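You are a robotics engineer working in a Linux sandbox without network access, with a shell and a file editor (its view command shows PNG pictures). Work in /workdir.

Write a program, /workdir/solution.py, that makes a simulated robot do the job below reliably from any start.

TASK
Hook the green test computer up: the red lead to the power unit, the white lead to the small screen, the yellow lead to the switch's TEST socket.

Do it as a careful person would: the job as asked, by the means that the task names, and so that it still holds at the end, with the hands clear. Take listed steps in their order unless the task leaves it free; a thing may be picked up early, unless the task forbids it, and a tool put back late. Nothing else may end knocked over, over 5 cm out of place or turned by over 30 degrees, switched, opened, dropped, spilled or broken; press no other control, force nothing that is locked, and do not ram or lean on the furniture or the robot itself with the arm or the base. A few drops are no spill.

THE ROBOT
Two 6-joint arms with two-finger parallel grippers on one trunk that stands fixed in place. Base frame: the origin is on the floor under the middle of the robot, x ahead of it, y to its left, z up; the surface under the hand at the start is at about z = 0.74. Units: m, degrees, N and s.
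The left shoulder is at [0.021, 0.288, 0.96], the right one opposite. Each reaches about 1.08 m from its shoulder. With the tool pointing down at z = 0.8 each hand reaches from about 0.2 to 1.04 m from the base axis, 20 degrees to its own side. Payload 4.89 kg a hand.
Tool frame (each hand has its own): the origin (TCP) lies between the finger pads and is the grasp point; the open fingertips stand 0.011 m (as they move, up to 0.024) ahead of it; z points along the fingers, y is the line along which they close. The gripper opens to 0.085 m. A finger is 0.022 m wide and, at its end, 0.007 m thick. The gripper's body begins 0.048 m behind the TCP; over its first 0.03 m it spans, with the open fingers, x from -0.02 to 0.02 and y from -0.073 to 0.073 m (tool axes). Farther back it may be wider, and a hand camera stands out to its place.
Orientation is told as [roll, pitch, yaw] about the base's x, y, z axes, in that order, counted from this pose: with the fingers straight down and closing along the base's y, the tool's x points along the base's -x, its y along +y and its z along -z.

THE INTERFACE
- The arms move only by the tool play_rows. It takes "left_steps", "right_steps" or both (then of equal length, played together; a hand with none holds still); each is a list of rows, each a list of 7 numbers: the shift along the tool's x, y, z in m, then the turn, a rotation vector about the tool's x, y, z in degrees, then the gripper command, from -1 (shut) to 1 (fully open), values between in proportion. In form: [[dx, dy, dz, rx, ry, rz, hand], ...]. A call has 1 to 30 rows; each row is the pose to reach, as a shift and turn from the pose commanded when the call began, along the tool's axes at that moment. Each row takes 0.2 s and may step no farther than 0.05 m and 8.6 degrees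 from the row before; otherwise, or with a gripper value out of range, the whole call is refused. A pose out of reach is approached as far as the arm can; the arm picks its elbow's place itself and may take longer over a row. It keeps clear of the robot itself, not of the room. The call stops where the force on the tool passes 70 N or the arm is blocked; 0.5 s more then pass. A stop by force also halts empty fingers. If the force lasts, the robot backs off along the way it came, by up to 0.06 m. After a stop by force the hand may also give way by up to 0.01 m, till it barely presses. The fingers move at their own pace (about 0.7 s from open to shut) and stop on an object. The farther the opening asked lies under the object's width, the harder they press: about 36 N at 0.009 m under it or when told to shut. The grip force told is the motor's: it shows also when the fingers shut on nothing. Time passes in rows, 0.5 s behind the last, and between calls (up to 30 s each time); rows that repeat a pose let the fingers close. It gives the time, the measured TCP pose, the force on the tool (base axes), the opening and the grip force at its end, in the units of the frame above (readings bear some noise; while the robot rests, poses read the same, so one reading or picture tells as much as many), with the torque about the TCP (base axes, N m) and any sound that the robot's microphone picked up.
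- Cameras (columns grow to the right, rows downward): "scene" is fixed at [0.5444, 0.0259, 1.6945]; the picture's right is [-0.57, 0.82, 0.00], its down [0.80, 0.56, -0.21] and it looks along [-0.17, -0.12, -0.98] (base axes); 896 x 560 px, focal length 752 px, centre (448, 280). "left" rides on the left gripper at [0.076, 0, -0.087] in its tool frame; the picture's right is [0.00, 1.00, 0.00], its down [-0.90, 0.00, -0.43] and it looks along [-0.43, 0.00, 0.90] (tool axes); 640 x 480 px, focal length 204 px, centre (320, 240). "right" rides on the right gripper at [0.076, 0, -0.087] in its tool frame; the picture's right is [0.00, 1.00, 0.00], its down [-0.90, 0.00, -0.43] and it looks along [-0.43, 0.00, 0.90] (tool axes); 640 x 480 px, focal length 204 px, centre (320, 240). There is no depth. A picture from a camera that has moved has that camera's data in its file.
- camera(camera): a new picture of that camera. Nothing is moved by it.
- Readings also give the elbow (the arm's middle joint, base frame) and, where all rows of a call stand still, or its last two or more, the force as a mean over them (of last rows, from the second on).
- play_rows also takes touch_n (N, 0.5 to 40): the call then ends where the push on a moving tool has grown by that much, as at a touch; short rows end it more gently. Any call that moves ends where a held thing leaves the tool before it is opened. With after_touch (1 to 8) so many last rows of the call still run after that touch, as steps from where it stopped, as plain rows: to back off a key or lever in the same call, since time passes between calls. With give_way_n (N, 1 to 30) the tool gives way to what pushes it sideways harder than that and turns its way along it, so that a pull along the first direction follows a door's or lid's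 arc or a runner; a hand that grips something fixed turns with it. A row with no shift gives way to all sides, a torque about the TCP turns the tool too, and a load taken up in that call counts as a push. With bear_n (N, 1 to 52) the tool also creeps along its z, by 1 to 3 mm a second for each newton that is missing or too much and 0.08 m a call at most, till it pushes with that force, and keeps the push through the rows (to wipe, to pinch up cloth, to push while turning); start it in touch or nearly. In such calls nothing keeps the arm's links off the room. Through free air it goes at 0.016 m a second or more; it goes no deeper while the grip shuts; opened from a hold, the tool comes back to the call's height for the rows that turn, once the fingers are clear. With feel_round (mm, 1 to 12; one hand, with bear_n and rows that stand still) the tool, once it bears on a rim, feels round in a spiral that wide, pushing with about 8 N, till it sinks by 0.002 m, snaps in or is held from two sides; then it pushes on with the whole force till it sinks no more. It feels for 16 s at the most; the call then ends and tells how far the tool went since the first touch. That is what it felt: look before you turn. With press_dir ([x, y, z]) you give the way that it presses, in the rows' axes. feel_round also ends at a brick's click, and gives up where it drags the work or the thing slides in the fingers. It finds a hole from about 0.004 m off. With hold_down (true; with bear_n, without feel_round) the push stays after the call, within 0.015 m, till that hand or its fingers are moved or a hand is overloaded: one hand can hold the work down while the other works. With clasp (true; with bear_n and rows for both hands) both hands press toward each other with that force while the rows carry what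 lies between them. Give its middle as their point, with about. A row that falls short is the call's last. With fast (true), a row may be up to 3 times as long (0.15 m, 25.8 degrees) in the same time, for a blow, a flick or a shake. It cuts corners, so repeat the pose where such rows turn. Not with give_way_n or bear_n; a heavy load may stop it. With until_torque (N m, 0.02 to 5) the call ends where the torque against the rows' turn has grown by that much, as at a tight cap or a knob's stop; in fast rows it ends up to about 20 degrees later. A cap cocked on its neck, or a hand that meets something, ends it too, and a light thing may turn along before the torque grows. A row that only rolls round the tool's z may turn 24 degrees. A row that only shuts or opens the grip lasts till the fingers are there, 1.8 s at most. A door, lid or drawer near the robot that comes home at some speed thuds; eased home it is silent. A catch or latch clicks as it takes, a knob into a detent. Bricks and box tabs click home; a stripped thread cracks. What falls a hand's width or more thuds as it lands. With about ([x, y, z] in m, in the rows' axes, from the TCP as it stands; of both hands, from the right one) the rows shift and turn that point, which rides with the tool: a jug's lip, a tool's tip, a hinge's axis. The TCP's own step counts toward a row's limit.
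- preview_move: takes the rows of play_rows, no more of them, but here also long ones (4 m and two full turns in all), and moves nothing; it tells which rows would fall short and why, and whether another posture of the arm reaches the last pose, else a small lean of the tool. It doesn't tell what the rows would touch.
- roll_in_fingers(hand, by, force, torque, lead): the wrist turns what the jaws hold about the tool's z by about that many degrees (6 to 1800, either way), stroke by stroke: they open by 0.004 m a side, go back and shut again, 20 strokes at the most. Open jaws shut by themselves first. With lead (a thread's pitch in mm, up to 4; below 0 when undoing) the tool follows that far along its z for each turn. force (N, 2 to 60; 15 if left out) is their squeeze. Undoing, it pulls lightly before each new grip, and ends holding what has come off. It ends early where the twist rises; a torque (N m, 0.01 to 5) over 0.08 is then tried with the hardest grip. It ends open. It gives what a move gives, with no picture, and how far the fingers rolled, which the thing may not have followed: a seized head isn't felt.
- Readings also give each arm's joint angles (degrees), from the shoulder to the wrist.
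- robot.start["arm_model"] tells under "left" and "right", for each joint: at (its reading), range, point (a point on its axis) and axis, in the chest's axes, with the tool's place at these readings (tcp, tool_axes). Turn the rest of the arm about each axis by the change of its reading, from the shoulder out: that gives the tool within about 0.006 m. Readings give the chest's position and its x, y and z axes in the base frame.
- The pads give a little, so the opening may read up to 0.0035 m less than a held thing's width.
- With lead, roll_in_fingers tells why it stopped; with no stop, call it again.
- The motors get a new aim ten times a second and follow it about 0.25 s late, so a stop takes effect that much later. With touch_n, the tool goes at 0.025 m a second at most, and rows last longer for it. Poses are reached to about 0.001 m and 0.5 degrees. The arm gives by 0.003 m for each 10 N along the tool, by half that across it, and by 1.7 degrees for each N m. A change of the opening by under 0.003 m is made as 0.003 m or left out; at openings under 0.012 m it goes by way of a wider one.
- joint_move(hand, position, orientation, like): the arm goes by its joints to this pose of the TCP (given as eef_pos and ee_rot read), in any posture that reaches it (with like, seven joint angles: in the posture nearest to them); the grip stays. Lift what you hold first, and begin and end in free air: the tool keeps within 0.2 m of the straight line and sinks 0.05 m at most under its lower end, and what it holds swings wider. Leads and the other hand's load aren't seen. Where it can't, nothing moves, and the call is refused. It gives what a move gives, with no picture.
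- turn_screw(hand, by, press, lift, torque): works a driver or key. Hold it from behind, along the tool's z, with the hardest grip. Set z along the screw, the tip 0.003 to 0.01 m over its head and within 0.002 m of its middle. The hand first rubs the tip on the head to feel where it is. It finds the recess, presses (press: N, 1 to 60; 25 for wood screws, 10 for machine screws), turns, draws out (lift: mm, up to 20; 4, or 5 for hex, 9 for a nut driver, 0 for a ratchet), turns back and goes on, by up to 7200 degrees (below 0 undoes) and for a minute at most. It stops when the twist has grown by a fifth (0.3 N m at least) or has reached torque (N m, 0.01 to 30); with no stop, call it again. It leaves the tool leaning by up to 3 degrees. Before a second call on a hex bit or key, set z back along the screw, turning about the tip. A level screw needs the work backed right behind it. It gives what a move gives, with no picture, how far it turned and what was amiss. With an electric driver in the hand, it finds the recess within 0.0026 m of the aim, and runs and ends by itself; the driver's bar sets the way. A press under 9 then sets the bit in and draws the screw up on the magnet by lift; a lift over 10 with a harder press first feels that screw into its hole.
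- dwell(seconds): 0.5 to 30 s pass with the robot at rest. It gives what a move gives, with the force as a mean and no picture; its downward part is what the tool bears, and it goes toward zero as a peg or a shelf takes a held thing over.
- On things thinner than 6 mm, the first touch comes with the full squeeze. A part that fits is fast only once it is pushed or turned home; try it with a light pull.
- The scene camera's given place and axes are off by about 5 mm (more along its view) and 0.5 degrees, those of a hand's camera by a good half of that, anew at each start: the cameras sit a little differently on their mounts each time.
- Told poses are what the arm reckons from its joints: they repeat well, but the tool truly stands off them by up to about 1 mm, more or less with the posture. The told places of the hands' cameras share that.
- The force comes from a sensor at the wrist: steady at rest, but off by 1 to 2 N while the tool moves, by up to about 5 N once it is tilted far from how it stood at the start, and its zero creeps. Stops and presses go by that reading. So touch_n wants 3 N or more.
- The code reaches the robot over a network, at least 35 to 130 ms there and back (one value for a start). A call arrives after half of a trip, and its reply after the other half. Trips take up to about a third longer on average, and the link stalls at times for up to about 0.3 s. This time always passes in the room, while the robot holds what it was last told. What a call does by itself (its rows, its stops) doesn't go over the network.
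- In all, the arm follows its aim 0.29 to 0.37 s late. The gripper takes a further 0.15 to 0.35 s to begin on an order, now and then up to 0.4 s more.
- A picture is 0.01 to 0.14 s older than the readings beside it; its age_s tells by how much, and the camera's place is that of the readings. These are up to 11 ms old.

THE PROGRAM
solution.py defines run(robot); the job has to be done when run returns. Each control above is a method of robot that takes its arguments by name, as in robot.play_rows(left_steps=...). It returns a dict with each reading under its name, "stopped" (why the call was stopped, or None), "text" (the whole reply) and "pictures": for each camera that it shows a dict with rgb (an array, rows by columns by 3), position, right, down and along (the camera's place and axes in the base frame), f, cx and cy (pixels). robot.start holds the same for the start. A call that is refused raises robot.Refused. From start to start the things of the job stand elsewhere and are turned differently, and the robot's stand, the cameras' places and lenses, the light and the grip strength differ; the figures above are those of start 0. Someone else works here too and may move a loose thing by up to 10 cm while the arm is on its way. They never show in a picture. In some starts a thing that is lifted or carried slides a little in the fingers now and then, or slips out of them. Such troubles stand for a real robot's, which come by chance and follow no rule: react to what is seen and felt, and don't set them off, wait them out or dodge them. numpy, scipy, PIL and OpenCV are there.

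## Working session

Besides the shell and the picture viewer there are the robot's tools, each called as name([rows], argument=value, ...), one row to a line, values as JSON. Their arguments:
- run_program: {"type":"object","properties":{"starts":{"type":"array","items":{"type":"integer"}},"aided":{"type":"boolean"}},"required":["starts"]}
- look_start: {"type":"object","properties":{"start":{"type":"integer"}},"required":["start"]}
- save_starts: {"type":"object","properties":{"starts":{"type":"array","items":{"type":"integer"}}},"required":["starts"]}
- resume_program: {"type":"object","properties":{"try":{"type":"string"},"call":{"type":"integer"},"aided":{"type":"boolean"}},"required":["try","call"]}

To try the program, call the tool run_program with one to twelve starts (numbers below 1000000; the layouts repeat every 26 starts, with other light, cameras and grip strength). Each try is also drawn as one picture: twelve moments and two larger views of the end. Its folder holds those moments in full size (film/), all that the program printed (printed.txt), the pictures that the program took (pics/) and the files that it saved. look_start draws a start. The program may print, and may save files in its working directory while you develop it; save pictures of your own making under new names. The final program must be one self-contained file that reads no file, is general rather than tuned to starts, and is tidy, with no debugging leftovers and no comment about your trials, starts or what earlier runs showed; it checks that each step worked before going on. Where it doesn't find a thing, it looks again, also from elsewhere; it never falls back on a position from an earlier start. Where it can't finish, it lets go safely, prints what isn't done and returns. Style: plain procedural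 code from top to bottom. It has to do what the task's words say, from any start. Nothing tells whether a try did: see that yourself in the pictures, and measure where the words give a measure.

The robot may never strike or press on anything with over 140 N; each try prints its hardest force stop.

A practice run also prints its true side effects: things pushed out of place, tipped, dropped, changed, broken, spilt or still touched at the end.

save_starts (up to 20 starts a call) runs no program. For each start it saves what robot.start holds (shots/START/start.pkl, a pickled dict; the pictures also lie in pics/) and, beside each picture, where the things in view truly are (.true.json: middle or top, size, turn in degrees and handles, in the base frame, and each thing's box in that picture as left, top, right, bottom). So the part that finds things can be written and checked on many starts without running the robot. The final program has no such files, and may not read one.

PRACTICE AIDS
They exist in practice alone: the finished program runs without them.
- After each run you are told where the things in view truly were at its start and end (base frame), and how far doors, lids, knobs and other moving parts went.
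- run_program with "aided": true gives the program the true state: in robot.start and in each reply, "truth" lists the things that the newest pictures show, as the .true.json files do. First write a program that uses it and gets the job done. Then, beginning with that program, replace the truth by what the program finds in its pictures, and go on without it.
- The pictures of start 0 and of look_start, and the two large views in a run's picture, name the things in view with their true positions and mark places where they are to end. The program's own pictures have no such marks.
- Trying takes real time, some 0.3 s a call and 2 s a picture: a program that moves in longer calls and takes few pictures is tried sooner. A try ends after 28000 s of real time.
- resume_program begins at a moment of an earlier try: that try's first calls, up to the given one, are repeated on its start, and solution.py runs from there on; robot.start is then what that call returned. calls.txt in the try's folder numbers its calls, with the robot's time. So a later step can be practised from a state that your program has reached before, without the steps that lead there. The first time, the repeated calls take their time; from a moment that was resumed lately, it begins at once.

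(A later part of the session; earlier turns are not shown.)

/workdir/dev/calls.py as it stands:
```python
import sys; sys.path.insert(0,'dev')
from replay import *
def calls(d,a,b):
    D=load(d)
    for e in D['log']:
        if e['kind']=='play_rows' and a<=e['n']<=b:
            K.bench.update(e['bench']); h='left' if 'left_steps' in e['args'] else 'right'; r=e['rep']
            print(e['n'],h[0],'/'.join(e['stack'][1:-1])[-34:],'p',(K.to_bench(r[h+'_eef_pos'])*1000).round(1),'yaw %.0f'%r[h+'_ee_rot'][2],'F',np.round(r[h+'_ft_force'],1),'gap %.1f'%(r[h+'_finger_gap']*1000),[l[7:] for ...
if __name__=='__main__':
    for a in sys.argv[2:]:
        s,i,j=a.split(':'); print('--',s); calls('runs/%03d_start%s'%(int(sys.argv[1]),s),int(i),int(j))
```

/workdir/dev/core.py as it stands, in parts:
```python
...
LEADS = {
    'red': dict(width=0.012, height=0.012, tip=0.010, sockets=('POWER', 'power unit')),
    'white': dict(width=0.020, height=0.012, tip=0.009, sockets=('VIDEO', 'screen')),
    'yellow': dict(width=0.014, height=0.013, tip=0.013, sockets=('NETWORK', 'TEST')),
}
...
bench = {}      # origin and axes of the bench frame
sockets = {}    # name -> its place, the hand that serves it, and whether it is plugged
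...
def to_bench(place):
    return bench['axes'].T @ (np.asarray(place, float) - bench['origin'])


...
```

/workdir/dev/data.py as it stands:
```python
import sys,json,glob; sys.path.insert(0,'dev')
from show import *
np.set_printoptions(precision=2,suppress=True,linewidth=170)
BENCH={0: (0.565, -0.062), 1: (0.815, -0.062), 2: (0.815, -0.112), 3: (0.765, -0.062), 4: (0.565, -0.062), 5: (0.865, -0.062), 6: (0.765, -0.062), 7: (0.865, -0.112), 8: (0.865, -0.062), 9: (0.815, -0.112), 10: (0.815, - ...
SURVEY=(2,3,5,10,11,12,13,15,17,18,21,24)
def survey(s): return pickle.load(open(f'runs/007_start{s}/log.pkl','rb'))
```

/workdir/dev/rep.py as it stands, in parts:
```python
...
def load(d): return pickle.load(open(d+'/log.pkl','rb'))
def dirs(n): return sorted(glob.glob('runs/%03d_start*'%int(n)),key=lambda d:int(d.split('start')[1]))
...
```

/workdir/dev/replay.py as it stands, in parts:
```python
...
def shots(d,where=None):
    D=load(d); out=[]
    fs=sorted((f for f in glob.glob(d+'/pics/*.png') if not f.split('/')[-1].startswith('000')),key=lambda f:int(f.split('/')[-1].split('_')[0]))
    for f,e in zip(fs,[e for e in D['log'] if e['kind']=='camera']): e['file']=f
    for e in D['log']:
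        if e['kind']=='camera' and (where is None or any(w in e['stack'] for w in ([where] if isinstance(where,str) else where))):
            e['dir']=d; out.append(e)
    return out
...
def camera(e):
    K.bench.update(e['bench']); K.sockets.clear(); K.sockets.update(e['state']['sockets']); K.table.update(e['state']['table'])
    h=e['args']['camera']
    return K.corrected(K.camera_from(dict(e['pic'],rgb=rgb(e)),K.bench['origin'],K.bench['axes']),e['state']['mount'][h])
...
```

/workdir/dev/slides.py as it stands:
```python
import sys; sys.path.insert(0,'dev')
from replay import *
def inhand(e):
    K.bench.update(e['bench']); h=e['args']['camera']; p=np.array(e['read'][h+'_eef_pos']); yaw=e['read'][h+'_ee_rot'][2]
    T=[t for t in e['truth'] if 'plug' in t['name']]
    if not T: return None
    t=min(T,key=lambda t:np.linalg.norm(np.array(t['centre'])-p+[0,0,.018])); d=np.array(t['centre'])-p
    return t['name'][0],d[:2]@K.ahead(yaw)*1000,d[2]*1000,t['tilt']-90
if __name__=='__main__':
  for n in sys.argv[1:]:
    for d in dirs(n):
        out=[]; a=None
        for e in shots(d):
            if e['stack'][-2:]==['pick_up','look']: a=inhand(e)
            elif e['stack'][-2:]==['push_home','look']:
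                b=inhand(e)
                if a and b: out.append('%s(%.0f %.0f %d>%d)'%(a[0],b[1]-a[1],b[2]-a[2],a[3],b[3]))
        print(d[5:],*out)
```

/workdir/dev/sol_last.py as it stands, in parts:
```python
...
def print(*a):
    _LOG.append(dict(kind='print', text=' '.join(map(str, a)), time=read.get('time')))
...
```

run_program(starts=[68,29,32,33,34,37,38,39,40,44,45,47], aided=true)

```text
start 68: the program ran to its end; ended at 987 s after 697 calls; force stops 0; side effects: none; picture: runs/013_start68/film.png
truly, at the start (base frame, m): red lead middle [0.683, 0.071, 0.743]; red plug middle [0.779, 0.093, 0.746], turned -107.0 degrees; red plug middle [0.75, -0.002, 0.746], turned -107.0 degrees; white lead middle [0.719, -0.124, 0.743]; white plug middle [0.821, 0.027, 0.746], turned -85.0 degrees; white plug middle [0.834, -0.26, 0.746], turned -87.0 degrees; yellow lead middle [0.695, -0.181, 0.745]; yellow plug middle [0.773, -0.137, 0.746], turned -89.0 degrees; yellow plug middle [0.773, -0.223, 0.747], turned -90.0 degrees; yellow clamp bar middle [0.66, 0.35, 0.745], turned -88.0 degrees; red tray middle [0.77, 0.285, 0.753], turned -90.0 degrees
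truly, at the end (base frame, m): red lead middle [0.771, 0.041, 0.767]; red plug middle [0.856, 0.09, 0.776], turned -90.0 degrees; red plug middle [0.855, -0.01, 0.776], turned -90.0 degrees; white lead middle [0.752, -0.208, 0.757]; white plug middle [0.855, -0.062, 0.776], turned -90.0 degrees; white plug middle [0.854, -0.351, 0.776], turned -88.0 degrees; yellow lead middle [0.762, -0.145, 0.756]; yellow plug middle [0.857, -0.114, 0.776], turned -90.0 degrees; yellow plug middle [0.817, -0.202, 0.747], turned -99.0 degrees; yellow clamp bar middle [0.66, 0.35, 0.745], turned -88.0 degrees; battery unit case middle [0.765, 0.46, 0.765], turned -90.0 degrees; red tray middle [0.77, 0.285, 0.753], turned -90.0 degrees
5 plugged; ['Cannot finish: the yellow lead would not go in']

start 29: the program ran to its end; ended at 456 s after 333 calls; force stops 0; side effects: none; picture: runs/013_start29/film.png
truly, at the start (base frame, m): red lead middle [0.657, 0.005, 0.743]; red plug middle [0.738, 0.062, 0.746], turned -85.0 degrees; red plug middle [0.746, -0.037, 0.746], turned -85.0 degrees; white lead middle [0.524, -0.061, 0.741]; white plug middle [0.676, 0.035, 0.746], turned -111.0 degrees; white plug middle [0.573, -0.235, 0.746], turned -111.0 degrees; yellow lead middle [0.634, -0.159, 0.743]; yellow plug middle [0.69, -0.09, 0.746], turned -68.0 degrees; yellow plug middle [0.722, -0.17, 0.746], turned -68.0 degrees; red tray middle [0.67, 0.285, 0.753], turned -90.0 degrees; yellow clamp bar middle [0.56, 0.35, 0.745], turned -88.0 degrees; battery unit case middle [0.665, 0.46, 0.765], turned -90.0 degrees; pencil middle [0.885, 0.255, 0.744], turned 8.0 degrees; blue battery middle [0.562, 0.505, 0.749], turned -2.0 degrees; parts bin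 middle [0.89, 0.4, 0.802], turned -90.0 degrees
truly, at the end (base frame, m): red lead middle [0.671, 0.04, 0.767]; red plug middle [0.756, 0.09, 0.776], turned -90.0 degrees; red plug middle [0.756, -0.01, 0.776], turned -90.0 degrees; white lead middle [0.649, -0.205, 0.755]; white plug middle [0.755, -0.062, 0.776], turned -90.0 degrees; white plug middle [0.755, -0.35, 0.776], turned -90.0 degrees; yellow lead middle [0.68, -0.157, 0.769]; yellow plug middle [0.756, -0.114, 0.776], turned -90.0 degrees; yellow plug middle [0.757, -0.2, 0.776], turned -90.0 degrees; red tray middle [0.67, 0.285, 0.753], turned -90.0 degrees
6 plugged; []

start 32: the program ran to its end; ended at 412 s after 306 calls; force stops 0; side effects: none; picture: runs/013_start32/film.png
truly, at the start (base frame, m): red lead middle [0.607, 0.056, 0.743]; red plug middle [0.706, 0.063, 0.746], turned -116.0 degrees; red plug middle [0.661, -0.027, 0.746], turned -116.0 degrees; white lead middle [0.553, -0.193, 0.743]; white plug middle [0.684, -0.07, 0.746], turned -100.0 degrees; white plug middle [0.635, -0.354, 0.746], turned -100.0 degrees; yellow lead middle [0.649, -0.151, 0.743]; yellow plug middle [0.737, -0.145, 0.746], turned -115.0 degrees; yellow plug middle [0.7, -0.223, 0.746], turned -115.0 degrees; red tray middle [0.67, 0.285, 0.753], turned -90.0 degrees; yellow clamp bar middle [0.56, 0.35, 0.745], turned -88.0 degrees; pencil middle [0.885, 0.255, 0.744], turned 8.0 degrees; parts bin middle [0.89, 0.4, 0.802], turned -90.0 degrees; battery unit case middle [0.665, 0.46, 0.765], turned -90.0 degrees; blue battery middle [0.562, 0.505, 0.749], turned -2.0 degrees; used adapter board middle [0.978, 0.38, 0.748], turned -82.0 degrees
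truly, at the end (base frame, m): red lead middle [0.67, 0.041, 0.767]; red plug middle [0.756, 0.09, 0.776], turned -90.0 degrees; red plug middle [0.755, -0.01, 0.776], turned -90.0 degrees; white lead middle [0.649, -0.205, 0.755]; white plug middle [0.755, -0.062, 0.776], turned -90.0 degrees; white plug middle [0.755, -0.35, 0.776], turned -90.0 degrees; yellow lead middle [0.68, -0.157, 0.77]; yellow plug middle [0.757, -0.114, 0.776], turned -90.0 degrees; yellow plug middle [0.757, -0.2, 0.776], turned -90.0 degrees; red tray middle [0.67, 0.285, 0.753], turned -90.0 degrees
6 plugged; []

start 33: the program ran to its end; ended at 421 s after 298 calls; force stops 0; side effects: none; picture: runs/013_start33/film.png
truly, at the start (base frame, m): red lead middle [0.726, -0.05, 0.743]; red plug middle [0.79, 0.026, 0.746], turned -70.0 degrees; red plug middle [0.824, -0.068, 0.746], turned -70.0 degrees; white lead middle [0.611, -0.251, 0.74]; white plug middle [0.67, -0.081, 0.746], turned -73.0 degrees; white plug middle [0.757, -0.356, 0.746], turned -72.0 degrees; yellow lead middle [0.754, -0.258, 0.743]; yellow plug middle [0.837, -0.226, 0.746], turned -98.0 degrees; yellow plug middle [0.825, -0.312, 0.746], turned -98.0 degrees; yellow clamp bar middle [0.66, 0.3, 0.745], turned -88.0 degrees; red tray middle [0.77, 0.235, 0.753], turned -90.0 degrees; blue battery middle [0.662, 0.455, 0.749], turned -2.0 degrees; battery unit case middle [0.765, 0.41, 0.765], turned -90.0 degrees
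truly, at the end (base frame, m): red lead middle [0.77, -0.009, 0.766]; red plug middle [0.855, 0.04, 0.776], turned -90.0 degrees; red plug middle [0.854, -0.06, 0.776], turned -90.0 degrees; white lead middle [0.748, -0.256, 0.756]; white plug middle [0.855, -0.112, 0.776], turned -90.0 degrees; white plug middle [0.855, -0.4, 0.776], turned -90.0 degrees; yellow lead middle [0.78, -0.207, 0.769]; yellow plug middle [0.857, -0.164, 0.776], turned -90.0 degrees; yellow plug middle [0.856, -0.25, 0.776], turned -90.0 degrees; yellow clamp bar middle [0.66, 0.3, 0.745], turned -88.0 degrees; battery unit case middle [0.765, 0.41, 0.765], turned -90.0 degrees; red tray middle [0.77, 0.235, 0.753], turned -90.0 degrees
6 plugged; []

start 34: the program ran to its end; ended at 429 s after 316 calls; force stops 0; side effects: none; picture: runs/013_start34/film.png
truly, at the start (base frame, m): red lead middle [0.737, 0.08, 0.743]; red plug middle [0.833, 0.097, 0.746], turned -110.0 degrees; red plug middle [0.799, 0.002, 0.746], turned -112.0 degrees; white lead middle [0.649, -0.149, 0.743]; white plug middle [0.725, 0.013, 0.746], turned -79.0 degrees; white plug middle [0.785, -0.268, 0.746], turned -78.0 degrees; yellow lead middle [0.739, -0.136, 0.743]; yellow plug middle [0.828, -0.136, 0.746], turned -119.0 degrees; yellow plug middle [0.786, -0.211, 0.746], turned -119.0 degrees; yellow clamp bar middle [0.66, 0.35, 0.745], turned -88.0 degrees; red tray middle [0.77, 0.285, 0.753], turned -90.0 degrees
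truly, at the end (base frame, m): red lead middle [0.771, 0.04, 0.764]; red plug middle [0.855, 0.09, 0.776], turned -90.0 degrees; red plug middle [0.855, -0.01, 0.775], turned -90.0 degrees; white lead middle [0.749, -0.205, 0.756]; white plug middle [0.855, -0.062, 0.776], turned -90.0 degrees; white plug middle [0.855, -0.35, 0.776], turned -90.0 degrees; yellow lead middle [0.781, -0.157, 0.766]; yellow plug middle [0.857, -0.114, 0.776], turned -90.0 degrees; yellow plug middle [0.857, -0.2, 0.775], turned -90.0 degrees; yellow clamp bar middle [0.66, 0.35, 0.745], turned -88.0 degrees; battery unit case middle [0.765, 0.46, 0.765], turned -90.0 degrees; red tray middle [0.77, 0.285, 0.753], turned -90.0 degrees
6 plugged; []

start 37: the program ran to its end; ended at 502 s after 344 calls; force stops 0; side effects: none; picture: runs/013_start37/film.png
truly, at the start (base frame, m): red lead middle [0.722, 0.007, 0.743]; red plug middle [0.787, 0.081, 0.746], turned -70.0 degrees; red plug middle [0.819, -0.013, 0.746], turned -71.0 degrees; white lead middle [0.705, -0.076, 0.743]; white plug middle [0.839, 0.032, 0.746], turned -105.0 degrees; white plug middle [0.783, -0.248, 0.746], turned -111.0 degrees; yellow lead middle [0.752, -0.149, 0.743]; yellow plug middle [0.815, -0.087, 0.746], turned -75.0 degrees; yellow plug middle [0.838, -0.17, 0.746], turned -75.0 degrees; red tray middle [0.77, 0.285, 0.753], turned -90.0 degrees; yellow clamp bar middle [0.66, 0.35, 0.745], turned -88.0 degrees; battery unit case middle [0.765, 0.46, 0.765], turned -90.0 degrees; blue battery middle [0.662, 0.505, 0.749], turned -2.0 degrees; pencil middle [0.985, 0.255, 0.744], turned 8.0 degrees; parts bin middle [0.99, 0.4, 0.802], turned -90.0 degrees
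truly, at the end (base frame, m): red lead middle [0.77, 0.04, 0.766]; red plug middle [0.855, 0.09, 0.776], turned -90.0 degrees; red plug middle [0.855, -0.01, 0.776], turned -90.0 degrees; white lead middle [0.749, -0.206, 0.755]; white plug middle [0.855, -0.062, 0.776], turned -90.0 degrees; white plug middle [0.855, -0.35, 0.776], turned -90.0 degrees; yellow lead middle [0.78, -0.157, 0.77]; yellow plug middle [0.857, -0.114, 0.776], turned -90.0 degrees; yellow plug middle [0.857, -0.2, 0.776], turned -90.0 degrees; yellow clamp bar middle [0.66, 0.35, 0.745], turned -88.0 degrees; battery unit case middle [0.765, 0.46, 0.765], turned -90.0 degrees; red tray middle [0.77, 0.285, 0.753], turned -90.0 degrees
6 plugged; []

start 38: the program ran to its end; ended at 437 s after 293 calls; force stops 0; side effects: none; picture: runs/013_start38/film.png
truly, at the start (base frame, m): red lead middle [0.65, -0.029, 0.743]; red plug middle [0.705, 0.053, 0.746], turned -64.0 degrees; red plug middle [0.749, -0.037, 0.746], turned -64.0 degrees; white lead middle [0.7, -0.227, 0.743]; white plug middle [0.806, -0.082, 0.746], turned -87.0 degrees; white plug middle [0.813, -0.368, 0.746], turned -90.0 degrees; yellow lead middle [0.711, -0.179, 0.743]; yellow plug middle [0.792, -0.139, 0.746], turned -92.0 degrees; yellow plug middle [0.785, -0.224, 0.746], turned -92.0 degrees; yellow clamp bar middle [0.66, 0.35, 0.745], turned -88.0 degrees; red tray middle [0.77, 0.285, 0.753], turned -90.0 degrees
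truly, at the end (base frame, m): red lead middle [0.77, 0.04, 0.767]; red plug middle [0.855, 0.09, 0.776], turned -90.0 degrees; red plug middle [0.855, -0.01, 0.776], turned -90.0 degrees; white lead middle [0.75, -0.206, 0.755]; white plug middle [0.855, -0.062, 0.776], turned -90.0 degrees; white plug middle [0.855, -0.35, 0.776], turned -90.0 degrees; yellow lead middle [0.78, -0.157, 0.769]; yellow plug middle [0.857, -0.114, 0.776], turned -90.0 degrees; yellow plug middle [0.857, -0.2, 0.776], turned -90.0 degrees; yellow clamp bar middle [0.66, 0.35, 0.745], turned -88.0 degrees; battery unit case middle [0.765, 0.46, 0.765], turned -90.0 degrees; red tray middle [0.77, 0.285, 0.753], turned -90.0 degrees
6 plugged; []

start 39: the program ran to its end; ended at 424 s after 292 calls; force stops 0; side effects: none; picture: runs/013_start39/film.png
truly, at the start (base frame, m): red lead middle [0.71, 0.057, 0.743]; red plug middle [0.798, 0.101, 0.746], turned -93.0 degrees; red plug middle [0.792, 0.002, 0.746], turned -93.0 degrees; white lead middle [0.64, -0.151, 0.742]; white plug middle [0.79, -0.051, 0.746], turned -109.0 degrees; white plug middle [0.695, -0.323, 0.746], turned -109.0 degrees; yellow lead middle [0.701, -0.165, 0.743]; yellow plug middle [0.787, -0.144, 0.746], turned -105.0 degrees; yellow plug middle [0.764, -0.227, 0.746], turned -105.0 degrees; yellow clamp bar middle [0.66, 0.35, 0.745], turned -88.0 degrees; red tray middle [0.77, 0.285, 0.753], turned -90.0 degrees
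truly, at the end (base frame, m): red lead middle [0.771, 0.04, 0.766]; red plug middle [0.856, 0.09, 0.776], turned -90.0 degrees; red plug middle [0.855, -0.01, 0.776], turned -90.0 degrees; white lead middle [0.749, -0.205, 0.756]; white plug middle [0.854, -0.062, 0.776], turned -90.0 degrees; white plug middle [0.855, -0.35, 0.776], turned -90.0 degrees; yellow lead middle [0.779, -0.157, 0.769]; yellow plug middle [0.856, -0.114, 0.776], turned -90.0 degrees; yellow plug middle [0.856, -0.2, 0.776], turned -90.0 degrees; yellow clamp bar middle [0.66, 0.35, 0.745], turned -88.0 degrees; battery unit case middle [0.765, 0.46, 0.765], turned -90.0 degrees; red tray middle [0.77, 0.285, 0.753], turned -90.0 degrees
6 plugged; []

start 40: the program ran to its end; ended at 365 s after 279 calls; force stops 0; side effects: none; picture: runs/013_start40/film.png
truly, at the start (base frame, m): red lead middle [0.646, -0.045, 0.743]; red plug middle [0.739, -0.013, 0.746], turned -101.0 degrees; red plug middle [0.72, -0.111, 0.746], turned -101.0 degrees; white lead middle [0.621, -0.321, 0.743]; white plug middle [0.722, -0.172, 0.746], turned -87.0 degrees; white plug middle [0.736, -0.46, 0.746], turned -87.0 degrees; yellow lead middle [0.675, -0.267, 0.743]; yellow plug middle [0.749, -0.219, 0.746], turned -86.0 degrees; yellow plug middle [0.755, -0.304, 0.746], turned -86.0 degrees; yellow clamp bar middle [0.61, 0.25, 0.745], turned -88.0 degrees; red tray middle [0.72, 0.185, 0.753], turned -90.0 degrees; battery unit case middle [0.715, 0.36, 0.765], turned -90.0 degrees; blue battery middle [0.612, 0.405, 0.749], turned -2.0 degrees
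truly, at the end (base frame, m): red lead middle [0.721, -0.06, 0.767]; red plug middle [0.805, -0.01, 0.776], turned -90.0 degrees; red plug middle [0.806, -0.11, 0.776], turned -90.0 degrees; white lead middle [0.699, -0.305, 0.755]; white plug middle [0.805, -0.162, 0.776], turned -90.0 degrees; white plug middle [0.805, -0.45, 0.776], turned -90.0 degrees; yellow lead middle [0.73, -0.257, 0.77]; yellow plug middle [0.806, -0.214, 0.776], turned -90.0 degrees; yellow plug middle [0.807, -0.3, 0.776], turned -90.0 degrees; yellow clamp bar middle [0.61, 0.25, 0.745], turned -88.0 degrees; battery unit case middle [0.715, 0.36, 0.765], turned -90.0 degrees; red tray middle [0.72, 0.185, 0.753], turned -90.0 degrees
6 plugged; []

start 44: the program ran to its end; ended at 543 s after 388 calls; force stops 0; side effects: none; picture: runs/013_start44/film.png
truly, at the start (base frame, m): red lead middle [0.556, -0.057, 0.743]; red plug middle [0.654, -0.045, 0.746], turned -113.0 degrees; red plug middle [0.614, -0.137, 0.746], turned -113.0 degrees; white lead middle [0.598, -0.321, 0.743]; white plug middle [0.684, -0.162, 0.746], turned -82.0 degrees; white plug middle [0.726, -0.447, 0.746], turned -82.0 degrees; yellow lead middle [0.624, -0.264, 0.743]; yellow plug middle [0.689, -0.205, 0.746], turned -77.0 degrees; yellow plug middle [0.709, -0.288, 0.746], turned -76.0 degrees; red tray middle [0.67, 0.185, 0.753], turned -90.0 degrees; yellow clamp bar middle [0.56, 0.25, 0.745], turned -88.0 degrees; battery unit case middle [0.665, 0.36, 0.765], turned -90.0 degrees; blue battery middle [0.562, 0.405, 0.749], turned -2.0 degrees; pencil middle [0.885, 0.155, 0.744], turned 8.0 degrees
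truly, at the end (base frame, m): red lead middle [0.671, -0.06, 0.766]; red plug middle [0.755, -0.01, 0.776], turned -90.0 degrees; red plug middle [0.755, -0.11, 0.776], turned -90.0 degrees; white lead middle [0.649, -0.305, 0.755]; white plug middle [0.755, -0.162, 0.776], turned -90.0 degrees; white plug middle [0.755, -0.45, 0.776], turned -90.0 degrees; yellow lead middle [0.68, -0.257, 0.771]; yellow plug middle [0.757, -0.214, 0.776], turned -90.0 degrees; yellow plug middle [0.758, -0.3, 0.776], turned -90.0 degrees; yellow clamp bar middle [0.56, 0.25, 0.745], turned -88.0 degrees; battery unit case middle [0.665, 0.36, 0.765], turned -90.0 degrees; red tray middle [0.67, 0.185, 0.753], turned -90.0 degrees
6 plugged; []

start 45: the program ran to its end; ended at 405 s after 285 calls; force stops 0; side effects: none; picture: runs/013_start45/film.png
truly, at the start (base frame, m): red lead middle [0.681, -0.012, 0.743]; red plug middle [0.756, 0.052, 0.746], turned -80.0 degrees; red plug middle [0.773, -0.046, 0.746], turned -80.0 degrees; white lead middle [0.643, -0.221, 0.743]; white plug middle [0.773, -0.097, 0.746], turned -100.0 degrees; white plug middle [0.726, -0.381, 0.746], turned -99.0 degrees; yellow lead middle [0.718, -0.234, 0.743]; yellow plug middle [0.801, -0.204, 0.746], turned -100.0 degrees; yellow plug middle [0.786, -0.289, 0.746], turned -100.0 degrees; yellow clamp bar middle [0.66, 0.3, 0.745], turned -88.0 degrees; red tray middle [0.77, 0.235, 0.753], turned -90.0 degrees; blue battery middle [0.662, 0.455, 0.749], turned -2.0 degrees; battery unit case middle [0.765, 0.41, 0.765], turned -90.0 degrees
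truly, at the end (base frame, m): red lead middle [0.771, -0.01, 0.767]; red plug middle [0.856, 0.04, 0.776], turned -90.0 degrees; red plug middle [0.855, -0.06, 0.776], turned -90.0 degrees; white lead middle [0.749, -0.255, 0.756]; white plug middle [0.855, -0.112, 0.776], turned -90.0 degrees; white plug middle [0.855, -0.4, 0.776], turned -90.0 degrees; yellow lead middle [0.78, -0.207, 0.77]; yellow plug middle [0.857, -0.164, 0.776], turned -90.0 degrees; yellow plug middle [0.857, -0.25, 0.776], turned -90.0 degrees; yellow clamp bar middle [0.66, 0.3, 0.745], turned -88.0 degrees; blue battery middle [0.662, 0.455, 0.749], turned -2.0 degrees; battery unit case middle [0.765, 0.41, 0.765], turned -90.0 degrees; red tray middle [0.77, 0.235, 0.753], turned -90.0 degrees
6 plugged; []

start 47: the program ran to its end; ended at 454 s after 320 calls; force stops 0; side effects: none; picture: runs/013_start47/film.png
truly, at the start (base frame, m): red lead middle [0.712, 0.081, 0.743]; red plug middle [0.806, 0.11, 0.746], turned -103.0 degrees; red plug middle [0.784, 0.012, 0.746], turned -103.0 degrees; white lead middle [0.66, -0.234, 0.743]; white plug middle [0.735, -0.07, 0.746], turned -78.0 degrees; white plug middle [0.796, -0.351, 0.746], turned -78.0 degrees; yellow lead middle [0.695, -0.189, 0.743]; yellow plug middle [0.75, -0.12, 0.746], turned -68.0 degrees; yellow plug middle [0.782, -0.2, 0.746], turned -68.0 degrees; red tray middle [0.77, 0.285, 0.753], turned -90.0 degrees; yellow clamp bar middle [0.66, 0.35, 0.745], turned -88.0 degrees; battery unit case middle [0.765, 0.46, 0.765], turned -90.0 degrees
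truly, at the end (base frame, m): red lead middle [0.771, 0.04, 0.767]; red plug middle [0.856, 0.09, 0.776], turned -90.0 degrees; red plug middle [0.856, -0.01, 0.776], turned -90.0 degrees; white lead middle [0.749, -0.206, 0.755]; white plug middle [0.854, -0.062, 0.776], turned -90.0 degrees; white plug middle [0.855, -0.35, 0.776], turned -90.0 degrees; yellow lead middle [0.78, -0.157, 0.77]; yellow plug middle [0.857, -0.114, 0.776], turned -90.0 degrees; yellow plug middle [0.857, -0.2, 0.776], turned -90.0 degrees; yellow clamp bar middle [0.66, 0.35, 0.745], turned -88.0 degrees; battery unit case middle [0.765, 0.46, 0.765], turned -90.0 degrees; red tray middle [0.77, 0.285, 0.753], turned -90.0 degrees
6 plugged; []
```

```bash
cd /workdir && sed -i 's/: stopped in row [0-9]* (\(left\|right\) hand): the force//' dev/rep.py; python3 dev/rep.py 13 | sed 's/: stopped in row [0-9]* ([a-z]* hand): the force//g; s/connect\/handle\///g' | cut -c1-1500; python3 dev/slides.py 13; python3 dev/story.py 13 68
```

```text
29 (L3) t=456 pics 59 table {'r': -0.3, 'l': 0.3} z {'r': 35.4, 'l': 36.3}
    Laying the yellow aside; Laying the white aside; red> power unit; red> POWER; white> screen; white> VIDEO; yellow> TEST; yellow> NETWORK
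32 (L6) t=412 pics 51 table {'l': 0.3, 'r': 0.2} z {'r': 36.2, 'l': 35.4}
    red> power unit; red> POWER; white> VIDEO; white> screen; yellow> NETWORK; yellow> TEST
33 (L7) t=421 pics 50 table {'l': -0.2, 'r': 0.8} z {'r': 37.3, 'l': 35.5}
    red> power unit; red> POWER; white> screen; white> VIDEO; yellow> NETWORK; yellow> TEST
34 (L8) t=429 pics 55 table {'r': -0.0, 'l': -0.2} z {'r': 35.9, 'l': 35.8}
    Laying the white aside; [#78 STOP put_down/shift]; red> POWER; red> power unit; white> screen; white> VIDEO; yellow> NETWORK; yellow> TEST
37 (L11) t=502 pics 59 table {'r': 0.1, 'l': -0.3} z {'r': 35.6, 'l': 35.6}
    Laying the yellow aside; [#78 STOP put_down/shift]; Laying the white aside; [#102 STOP put_down/shift]; red> power unit; red> POWER; white> screen; white> VIDEO; yellow> TEST; yellow> NETWORK
38 (L12) t=437 pics 51 table {'l': -0.8, 'r': -0.4} z {'r': 35.7, 'l': 34.4}
    red> power unit; red> POWER; white> VIDEO; white> screen; yellow> NETWORK; yellow> TEST
39 (L13) t=424 pics 51 table {'r': -0.0, 'l': -0.2} z {'r': 35.6, 'l': 35.8}
    red> POWER; red> power unit; white> screen; white> VIDEO; yellow> NETWORK; yellow> TEST
40 (L14) t=365 pics 51 table {'r': -0.2} z {'r': 35.5}
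    red> POWER; red> power unit; white> VIDEO; white> screen; yellow> NETWORK; yellow> TEST
44 (L18) t=543 pics 65 table {'r': -0.6} z {'r': 35.3}
    Laying the yellow aside; red> power unit; red> POWER; white did not go home: screen; [#194 STOP put_down/shift]; white> screen; white> VIDEO; yellow did not go home: TEST; [#295 STOP put_down/shift]; yellow> TEST; yellow> NETWORK
45 (L19) t=405 pics 50 table {'r': 0.4, 'l': -0.5} z {'r': 36.8, 'l': 34.7}
    red> POWER; red> power unit; white> screen; white> VIDEO; yellow> NETWORK; yellow> TEST
47 (L21) t=454 pics 55 table {'r': -0.0, 'l': -0.1} z {'r': 36.0, 'l': 35.8}
    Laying the yellow aside; red> POWER; red> power unit; white> VIDEO; white> screen; yellow> TEST; yellow> NETWORK
68 (L16) t=987 pics 103 table {'r': 0.2, 'l': -0.3} z {'r': 36.5, 'l': 35.2}
    [#72 STOP pick_up/pinch/move]; red> POWER; red> power unit; white> screen; Pulling the white clear; white> VIDEO; yellow> NETWORK; yellow did not go home: TEST; yellow did not go home: TEST; yellow did not go home: TEST; yellow did not go home: TEST; yellow did not go home: TEST; yellow did not go home: TEST; yellow did not go home: TEST; [#508 STOP put_down/shift]; yellow did not go home: TEST; yellow did not go home: TEST; yellow did not go home: TEST; yellow did not go home: TEST; yellow did not go home: TEST; Cannot finish: the yellow lead would not go in; Not done: the yellow lead is not in the socket TEST
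013_start29 r(1 -0 0>0) r(0 -0 0>0) w(-0 0 0>1) w(0 1 0>0) y(-0 -0 0>0) y(0 -1 0>0)
013_start32 r(-0 -0 0>0) r(-1 0 0>-1) w(-1 0 0>0) w(0 0 0>0) y(-1 0 0>0) y(0 -0 0>0)
013_start33 r(-0 0 1>1) r(0 0 0>0) w(0 0 0>0) w(0 0 0>0) y(-0 -1 0>0) y(0 -0 0>0)
013_start34 r(-0 -1 0>3) r(0 0 0>1) w(-0 0 0>0) w(0 0 0>0) y(0 -1 0>2) y(0 -1 0>2)
013_start37 r(0 0 1>0) r(0 0 0>0) w(1 -0 0>0) w(1 1 0>0) y(-0 -0 0>0) y(-0 -1 0>0)
013_start38 r(0 1 1>1) r(0 0 0>0) w(-0 0 0>0) w(1 -0 0>0) y(0 -0 0>0) y(1 0 0>1)
013_start39 r(-1 -0 0>0) r(0 -0 0>0) w(-0 0 0>0) w(-0 0 -1>-1) y(-0 -0 0>0) y(-0 -1 0>0)
013_start40 r(0 0 0>0) r(-1 0 0>0) w(0 0 0>0) w(0 0 0>0) y(-1 0 0>0) y(0 -0 0>0)
013_start44 r(-0 1 1>1) r(-1 1 0>0) w(1 -1 0>9) w(-0 -0 0>0) w(0 0 0>0) y(-1 -4 0>20) y(0 -1 0>0) y(0 -0 -1>-1)
013_start45 r(1 0 0>0) r(-0 -0 0>0) w(1 -0 0>0) w(-0 -0 0>0) y(0 -1 0>0) y(-1 -1 0>0)
013_start47 r(1 -0 0>0) r(0 0 0>0) w(1 0 0>-1) w(-0 0 0>0) y(-0 -1 0>0) y(-0 -0 0>-1)
013_start68 r(-0 0 -1>-1) r(1 1 0>0) w(0 -0 0>0) w(1 1 0>0) y(0 -1 0>0) y(-1 0 -3>-3) y(-0 0 -4>-4) y(-0 -0 -4>-5) y(-0 -1 -4>-5) y(-0 -0 -4>-5) y(-0 0 -5>-5) y(0 -0 -4>-4) y(-0 1 -4>-4) y(-0 0 -4>-4) y(0 1 -4>-4) y(-1 0 -4>-4) y(-0 -0 -5>-5)
```

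View /workdir/tmp/a.png

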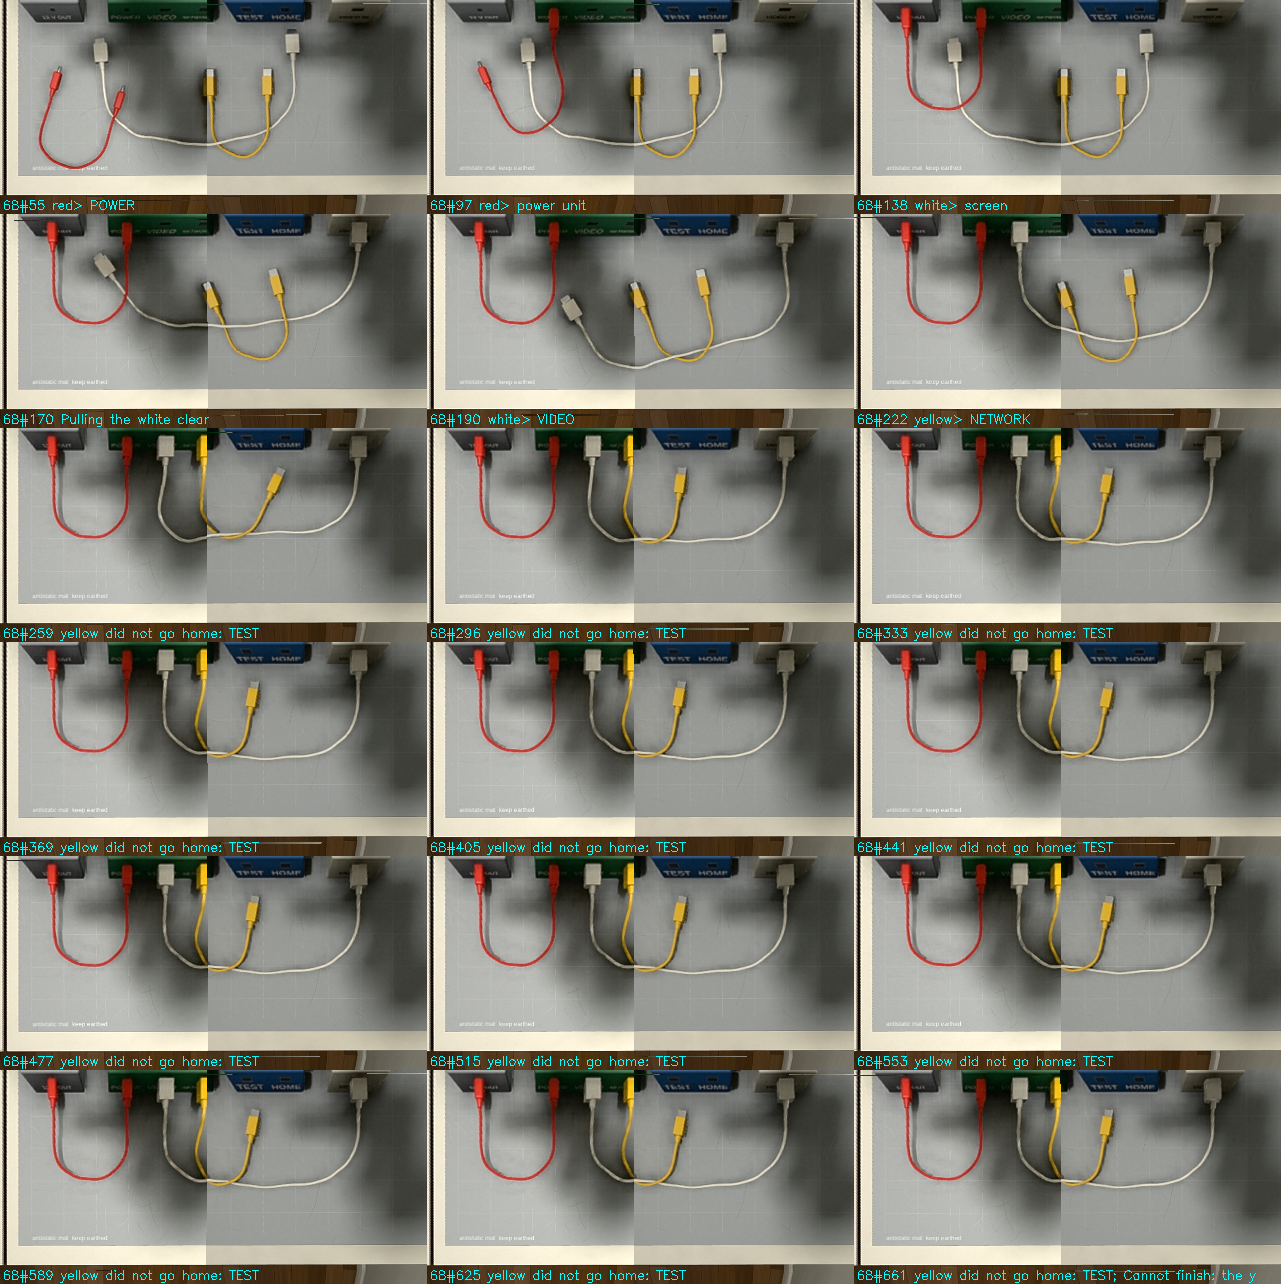

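```bash
cd /workdir && cat dev/slides.py; python3 dev/calls.py 13 68:270:294 68:345:367 | cut -c1-130; python3 - <<'E'
import sys; sys.path.insert(0,'dev')
from replay import *
d='runs/013_start68'
for e in shots(d,['push_home','close_look','pick_up'])[-42:-33]:
    camera(e); print(e['n'],e['stack'][-2],[ {k:(np.round(v,4).tolist() if not isinstance(v,str) else v) for k,v in t.items() if k in('centre','size','yaw','tilt','axes','up')} for t in e['truth'] if t['name']=='yellow plug'])
print(e['truth'][0].keys()); print({k:(v['place']*1000).round(1) for k,v in K.sockets.items()}, K.bench)
E
```

```text
import sys; sys.path.insert(0,'dev')
from replay import *
def inhand(e):
    K.bench.update(e['bench']); h=e['args']['camera']; p=np.array(e['read'][h+'_eef_pos']); yaw=e['read'][h+'_ee_rot'][2]
    T=[t for t in e['truth'] if 'plug' in t['name']]
    if not T: return None
    t=min(T,key=lambda t:np.linalg.norm(np.array(t['centre'])-p+[0,0,.018])); d=np.array(t['centre'])-p
    return t['name'][0],d[:2]@K.ahead(yaw)*1000,d[2]*1000,t['tilt']-90
if __name__=='__main__':
  for n in sys.argv[1:]:
    for d in dirs(n):
        out=[]; a=None
        for e in shots(d):
            if e['stack'][-2:]==['pick_up','look']: a=inhand(e)
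            elif e['stack'][-2:]==['push_home','look']:
                b=inhand(e)
                if a and b: out.append('%s(%.0f %.0f %d>%d)'%(a[0],b[1]-a[1],b[2]-a[2],a[3],b[3]))
        print(d[5:],*out)
-- 68
270 r connect/handle/pick_up/pinch/move p [ -55.3 -171.6   25.5] yaw -23 F [-0.8  0.6  0.1] gap 27.6  
271 r nnect/handle/pick_up/pinch/set_gap p [ -55.3 -171.6   25.6] yaw -23 F [-0.7  0.6  0.6] gap 13.9  
273 r /handle/push_home/carry/rise/shift p [ -55.5 -171.5   89.7] yaw -23 F [-0.2  0.4 -0.4] gap 13.9  
274 r onnect/handle/push_home/carry/move p [ -36.2 -137.3   90.2] yaw 0 F [-0.4  0.  -0.2] gap 13.9  
275 r onnect/handle/push_home/carry/move p [ -35.7 -137.5   55.5] yaw -0 F [-0.2  0.4 -0.4] gap 13.9  
277 r connect/handle/push_home/move p [ -32.5 -137.8   55.6] yaw -0 F [-0.7  0.5 -0.9] gap 13.9  
278 r connect/handle/push_home/shift p [ -29.9 -138.    55.5] yaw -0 F [-0.6  1.3 -0.2] gap 13.9  
279 r connect/handle/push_home/shift p [ -28.2 -137.5   55.5] yaw -0 F [-0.5  1.2 -0.3] gap 13.9  
280 r connect/handle/push_home/shift p [ -26.  -137.8   55.9] yaw 0 F [-2.1  0.6 -0.5] gap 13.9  
281 r connect/handle/push_home/shift p [ -25.2 -137.9   55.7] yaw -0 F [-4.6 -0.8 -0.9] gap 13.9  
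282 r connect/handle/push_home/shift p [ -24.  -137.8   55.6] yaw -0 F [-7.1  0.   0.2] gap 13.9  
283 r connect/handle/push_home/shift p [ -21.9 -137.8   55.8] yaw -0 F [-9.8  0.   0.9] gap 13.9  
284 r connect/handle/push_home/shift p [ -21.4 -137.7   55.8] yaw -0 F [-13.7  -0.9   1.8] gap 13.9  
285 r connect/handle/push_home/shift p [ -20.9 -137.8   55.8] yaw -0 F [-17.   -2.    2.8] gap 13.9  
286 r connect/handle/push_home/shift p [ -20.1 -137.6   55.8] yaw 0 F [-20.4  -0.6   4. ] gap 13.9  
287 r connect/handle/push_home/shift p [ -19.4 -137.8   56. ] yaw -0 F [-26.6  -2.3   5.1] gap 13.9  
288 r connect/handle/push_home/shift p [ -18.8 -137.8   56. ] yaw -0 F [-31.1  -1.5   5.9] gap 13.9  
289 r connect/handle/push_home/move p [ -31.7 -137.2   55.3] yaw -0 F [ 0.1  1.1 -0.4] gap 13.9  
290 r connect/handle/put_down/shift p [ -60.  -137.3   55. ] yaw -0 F [ 0.1  0.2 -0.3] gap 13.9  
291 r connect/handle/put_down/shift p [ -59.9 -137.5   25.8] yaw -0 F [-0.3 -0.1  0.1] gap 13.9  
292 r ect/handle/put_down/let_go/set_gap p [ -59.8 -137.5   25.8] yaw -0 F [-0.4  0.2  0. ] gap 23.6  
293 r /handle/put_down/let_go/rise/shift p [ -60.2 -137.9   90.2] yaw -0 F [ 0.2  0.8 -0.5] gap 23.6  
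-- 68
345 r nnect/handle/pick_up/pinch/set_gap p [ -56.9 -139.2   25.7] yaw -10 F [0.  0.6 0.3] gap 13.9  
347 r /handle/push_home/carry/rise/shift p [ -57.  -139.3   89.5] yaw -10 F [ 0.2 -0.1 -0.5] gap 13.9  
348 r onnect/handle/push_home/carry/move p [ -36.1 -137.4   89.5] yaw -0 F [-0.2  0.7 -0.2] gap 13.9  
349 r onnect/handle/push_home/carry/move p [ -35.9 -137.2   55.8] yaw 0 F [0.3 1.  0.1] gap 13.9  
351 r connect/handle/push_home/move p [ -32.5 -137.5   55.9] yaw 0 F [-0.3  0.4 -0.4] gap 13.9  
352 r connect/handle/push_home/shift p [ -30.1 -137.9   55.3] yaw 0 F [0.2 0.5 0.2] gap 13.9  
353 r connect/handle/push_home/shift p [ -28.  -137.1   55.4] yaw 0 F [-0.3  0.4 -0.4] gap 13.9  
354 r connect/handle/push_home/shift p [ -26.1 -137.6   56.1] yaw 0 F [-1.8 -0.2  1. ] gap 13.9  
355 r connect/handle/push_home/shift p [ -25.  -137.8   56.2] yaw 0 F [-4.4  0.5  2.6] gap 13.9  
356 r connect/handle/push_home/shift p [ -23.1 -137.6   56.1] yaw 0 F [-4.6  0.1  2.2] gap 13.9  
357 r connect/handle/push_home/shift p [ -22.2 -137.7   56.1] yaw 0 F [-9.  -0.1  2.5] gap 13.9  
358 r connect/handle/push_home/shift p [ -22.  -137.6   56.2] yaw 0 F [-14.8  -1.2   4.1] gap 13.9  
359 r connect/handle/push_home/shift p [ -21.5 -137.4   56.4] yaw 0 F [-19.9  -1.2   5.6] gap 13.9  
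360 r connect/handle/push_home/shift p [ -21.1 -137.4   56.4] yaw 0 F [-23.3  -1.6   6.3] gap 13.9  
361 r connect/handle/push_home/shift p [ -20.2 -137.4   56.3] yaw 0 F [-32.   -2.8   8.3] gap 13.9  
362 r connect/handle/push_home/move p [ -32.1 -137.7   55.9] yaw -0 F [0.6 0.4 0.1] gap 13.9  
363 r connect/handle/put_down/shift p [ -60.  -137.1   55.2] yaw -0 F [ 0.2  0.4 -0.5] gap 13.9  
364 r connect/handle/put_down/shift p [ -59.6 -137.4   26. ] yaw -0 F [0.2 0.6 0. ] gap 13.9  
365 r ect/handle/put_down/let_go/set_gap p [ -59.6 -137.4   26. ] yaw -0 F [-0.3  0.8  0.1] gap 23.6  
366 r /handle/put_down/let_go/rise/shift p [ -59.7 -137.6   89.9] yaw -0 F [-0.1  0.2 -0.7] gap 23.6  
198 close_look [{'centre': [0.774, -0.138, 0.746], 'size': [0.014, 0.013, 0.041], 'yaw': -68.0, 'tilt': 90}, {'centre': [0.793, -0.236, 0.746], 'size': [0.014, 0.013, 0.041], 'yaw': -78.0, 'tilt': 90}]
203 pick_up [{'centre': [0.774, -0.138, 0.746], 'size': [0.014, 0.013, 0.041], 'yaw': -68.0, 'tilt': 90}, {'centre': [0.793, -0.236, 0.746], 'size': [0.014, 0.013, 0.041], 'yaw': -78.0, 'tilt': 90}]
207 push_home [{'centre': [0.774, -0.138, 0.746], 'size': [0.014, 0.013, 0.041], 'yaw': -70.0, 'tilt': 90}, {'centre': [0.793, -0.235, 0.747], 'size': [0.014, 0.013, 0.041], 'yaw': -82.0, 'tilt': 89}]
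230 close_look [{'centre': [0.774, -0.138, 0.746], 'size': [0.014, 0.013, 0.041], 'yaw': -70.0, 'tilt': 90}, {'centre': [0.793, -0.235, 0.747], 'size': [0.014, 0.013, 0.041], 'yaw': -82.0, 'tilt': 89}]
235 pick_up [{'centre': [0.775, -0.139, 0.747], 'size': [0.014, 0.013, 0.041], 'yaw': -70.0, 'tilt': 90}, {'centre': [0.793, -0.235, 0.747], 'size': [0.014, 0.013, 0.041], 'yaw': -82.0, 'tilt': 89}]
239 push_home [{'centre': [0.838, -0.114, 0.776], 'size': [0.014, 0.013, 0.041], 'yaw': -90.0, 'tilt': 90}, {'centre': [0.811, -0.233, 0.747], 'size': [0.014, 0.013, 0.041], 'yaw': -110.0, 'tilt': 87}]
267 close_look [{'centre': [0.857, -0.114, 0.776], 'size': [0.014, 0.013, 0.041], 'yaw': -90.0, 'tilt': 90}, {'centre': [0.816, -0.237, 0.747], 'size': [0.014, 0.013, 0.041], 'yaw': -114.0, 'tilt': 87}]
272 pick_up [{'centre': [0.857, -0.114, 0.776], 'size': [0.014, 0.013, 0.041], 'yaw': -90.0, 'tilt': 90}, {'centre': [0.817, -0.237, 0.747], 'size': [0.014, 0.013, 0.041], 'yaw': -112.0, 'tilt': 87}]
276 push_home [{'centre': [0.857, -0.114, 0.776], 'size': [0.014, 0.013, 0.041], 'yaw': -90.0, 'tilt': 90}, {'centre': [0.837, -0.2, 0.777], 'size': [0.014, 0.013, 0.041], 'yaw': -90.0, 'tilt': 87}]
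dict_keys(['name', 'centre', 'corners', 'top_z'])
{'screen': array([   0.1, -287.9,   36.5]), 'TEST': array([  -0. , -137.6,   36.5]), 'POWER': array([-0.2, 52.3, 36.5]), 'NETWORK': array([ -0.1, -51.6,  36.5]), 'VIDEO': array([-0.1,  0.3, 36.5]), 'power unit': array([  0.3, 151.3,  35.2])} {'origin': array([ 0.86, -0.06,  0.74]), 'axes': array([[ 1.,  0.,  0.],
       [-0.,  1., -0.],
       [-0.,  0.,  1.]])}
```

```bash
cd /workdir && cat > dev/torq.py <<'E'
import sys; sys.path.insert(0,'dev')
from slides import *
def pushes(n):
    for d in dirs(n):
        D=load(d); L=D['log']; S={e['n']:e for e in shots(d)}; cur=None
        for e in L:
            if e['kind']=='camera' and e['stack'][-2:]==['push_home','look']:
                b=inhand(S[e['n']]); cur=dict(d=d,n=e['n'],b=b,rows=[],h=e['args']['camera'],table=e['state']['table'],sock=e['state']['sockets'])
            elif cur and e['kind']=='play_rows' and 'push_home' in e['stack'] and 'holds_fast' not in e['stack']:
                K.bench.update(e['bench']); r=e['rep']; h=cur['h']
                cur['rows'].append((K.to_bench(r[h+'_eef_pos']),np.array(r[h+'_ft_force']),np.array(r[h+'_torque']),'snap' in r['text'],r[h+'_ee_rot'][1]))
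            elif cur and e['kind']=='print': cur['said']=e['text']; yield cur; cur=None
if __name__=='__main__':
  k=0
  for n in sys.argv[1:]:
    for c in pushes(n):
        if not c['b']: continue
        k+=1
        if c['b'][3] in (0,1,-1) and k%9: continue
        if '68' in c['d'] and c['n']>400: continue
        R=c['rows']; s=min(c['sock'].values(),key=lambda s:abs(s['place'][1]-R[0][0][1]))['place']; tip=[l for l in K.LEADS if l[0]==c['b'][0]][0]; tip=K.LEADS[tip]['tip']
        out=[]
        for p,F,T,sn,pit in R[1:]:
            F=F-R[0][1]; T=T-R[0][2]; M=T+np.cross(p-s,F)
            if abs(F[0])>3 or sn: out.append('%.0f:%.0f/%.0f/%.0f%s'%((p[0]+.016+tip)*1000,-F[0],F[2],M[1]*1000,'*' if sn else ''))
        print(c['d'][-2:],c['b'][0],'%3d'%c['b'][3],'OK' if 'is home' in c['said'] else '--',*out)
E
python3 dev/torq.py 12 13
```

```text
27 w   1 OK 1:7/0/-26 2:10/2/10 4:11/2/-3 5:15/3/-73 9:10/2/-198*
28 w   2 OK 2:4/0/-4 3:7/-1/42 4:9/-0/65 5:14/2/16 8:9/2/-33*
28 y   0 OK 4:4/-2/-85 5:7/-2/-68 8:6/-3/-92 8:9/-2/-103 9:13/-2/-49 13:9/-1/-65*
30 w  -3 OK 3:6/4/44 3:11/4/34 5:12/5/61 6:15/5/17 10:11/4/21*
31 w  11 -- 2:4/-1/32 3:8/-0/23 3:15/2/73 3:18/3/88 5:22/4/141 5:28/6/98
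35 y   3 OK 5:3/0/-53 5:7/1/-41 6:10/2/-27 7:13/3/20 8:18/4/1 12:10/2/65*
35 y   3 OK 2:5/1/-57 4:4/1/-94 5:8/1/-74 6:12/2/-141 7:15/2/-120 9:14/2/-57 11:13/1/-4*
41 r   0 OK 2:6/0/-50 4:7/0/-115 4:12/2/-183 5:15/2/-108 9:9/1/-56*
43 y   0 OK 2:4/0/-110 3:6/0/-55 5:5/0/-60 6:8/1/-79 7:13/1/-147 10:9/1/-86 12:10/2/-135*
50 r   1 OK 2:5/0/-33 3:7/-0/-53 4:10/2/-58 4:13/3/-83 8:9/2/-46*
50 w   4 OK 2:3/0/2 3:7/1/10 5:9/2/-5 5:11/2/-32 6:17/4/-28 10:11/3/45*
29 y   0 OK 2:3/1/-13 3:6/2/-50 6:5/3/-55 7:9/5/-35 8:12/6/25 10:9/5/-30 12:10/5/-0*
33 r   0 OK 2:3/0/105 4:6/1/-45 5:10/2/-120 6:13/2/9 9:9/0/14*
34 r   3 OK 3:6/-1/-53 4:7/0/-57 5:11/1/-19 6:16/3/-92 10:10/1/-59*
34 y   2 OK 4:4/-2/-60 6:3/-2/-97 7:5/-1/1 8:9/-0/-82 9:14/2/-71 10:18/3/-53 14:11/0/-32*
34 y   2 OK 4:4/-2/-55 5:6/-2/-93 8:6/-2/-64 8:9/-1/-79 9:12/0/-84 10:16/1/-99 14:10/-1/-22*
38 r   0 OK 0:3/1/85 1:6/1/58 2:7/1/-8 3:11/1/-18 5:15/2/22 8:9/1/19*
39 y   0 OK 3:3/0/5 4:6/1/-17 6:4/3/59 7:7/3/16 8:12/4/-5 11:9/3/-13*
44 r   0 OK 1:4/1/-85 1:5/1/-70 2:9/2/-50 4:11/3/-79 4:15/3/-77 9:10/2/-191*
44 w   9 -- 2:4/-2/-36 3:8/-2/-54 3:14/-0/-41 1:8/1/-109 1:15/2/-191 2:4/1/-97 3:8/2/-82 3:14/3/-42 3:21/6/-70 3:27/8/-48 5:27/7/-62 6:32/8/-44
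44 y  20 -- 4:3/-1/-99 4:11/-2/-77 5:16/-1/-32 5:19/-0/-52 5:25/2/-31 5:32/5/-10
45 w   0 OK 2:3/-0/32 3:6/1/12 5:9/1/-7 5:13/1/30 8:9/1/-38 10:9/2/15*
47 y  -1 OK 3:4/1/71 6:4/0/-57 7:7/2/-18 8:11/3/-81 9:14/3/21 12:9/2/9*
68 y  -3 -- 4:4/0/-35 5:6/1/14 7:9/2/-27 8:13/3/-44 8:16/4/-68 9:20/5/-2 10:26/6/-100 10:30/7/-106
68 y  -4 -- 5:5/4/61 7:6/4/-31 7:14/5/-30 8:17/6/-85 8:21/8/-26 9:27/9/-100 9:34/9/-98
68 y  -5 -- 4:4/3/-16 6:4/3/16 7:9/3/-36 7:14/4/-57 7:20/6/-92 8:23/7/-117 9:32/9/-133
68 y  -5 -- 2:3/2/11 4:5/3/73 6:4/2/-28 6:11/3/-9 7:17/5/-43 7:20/6/-136 7:26/8/-110 7:32/8/-115
```

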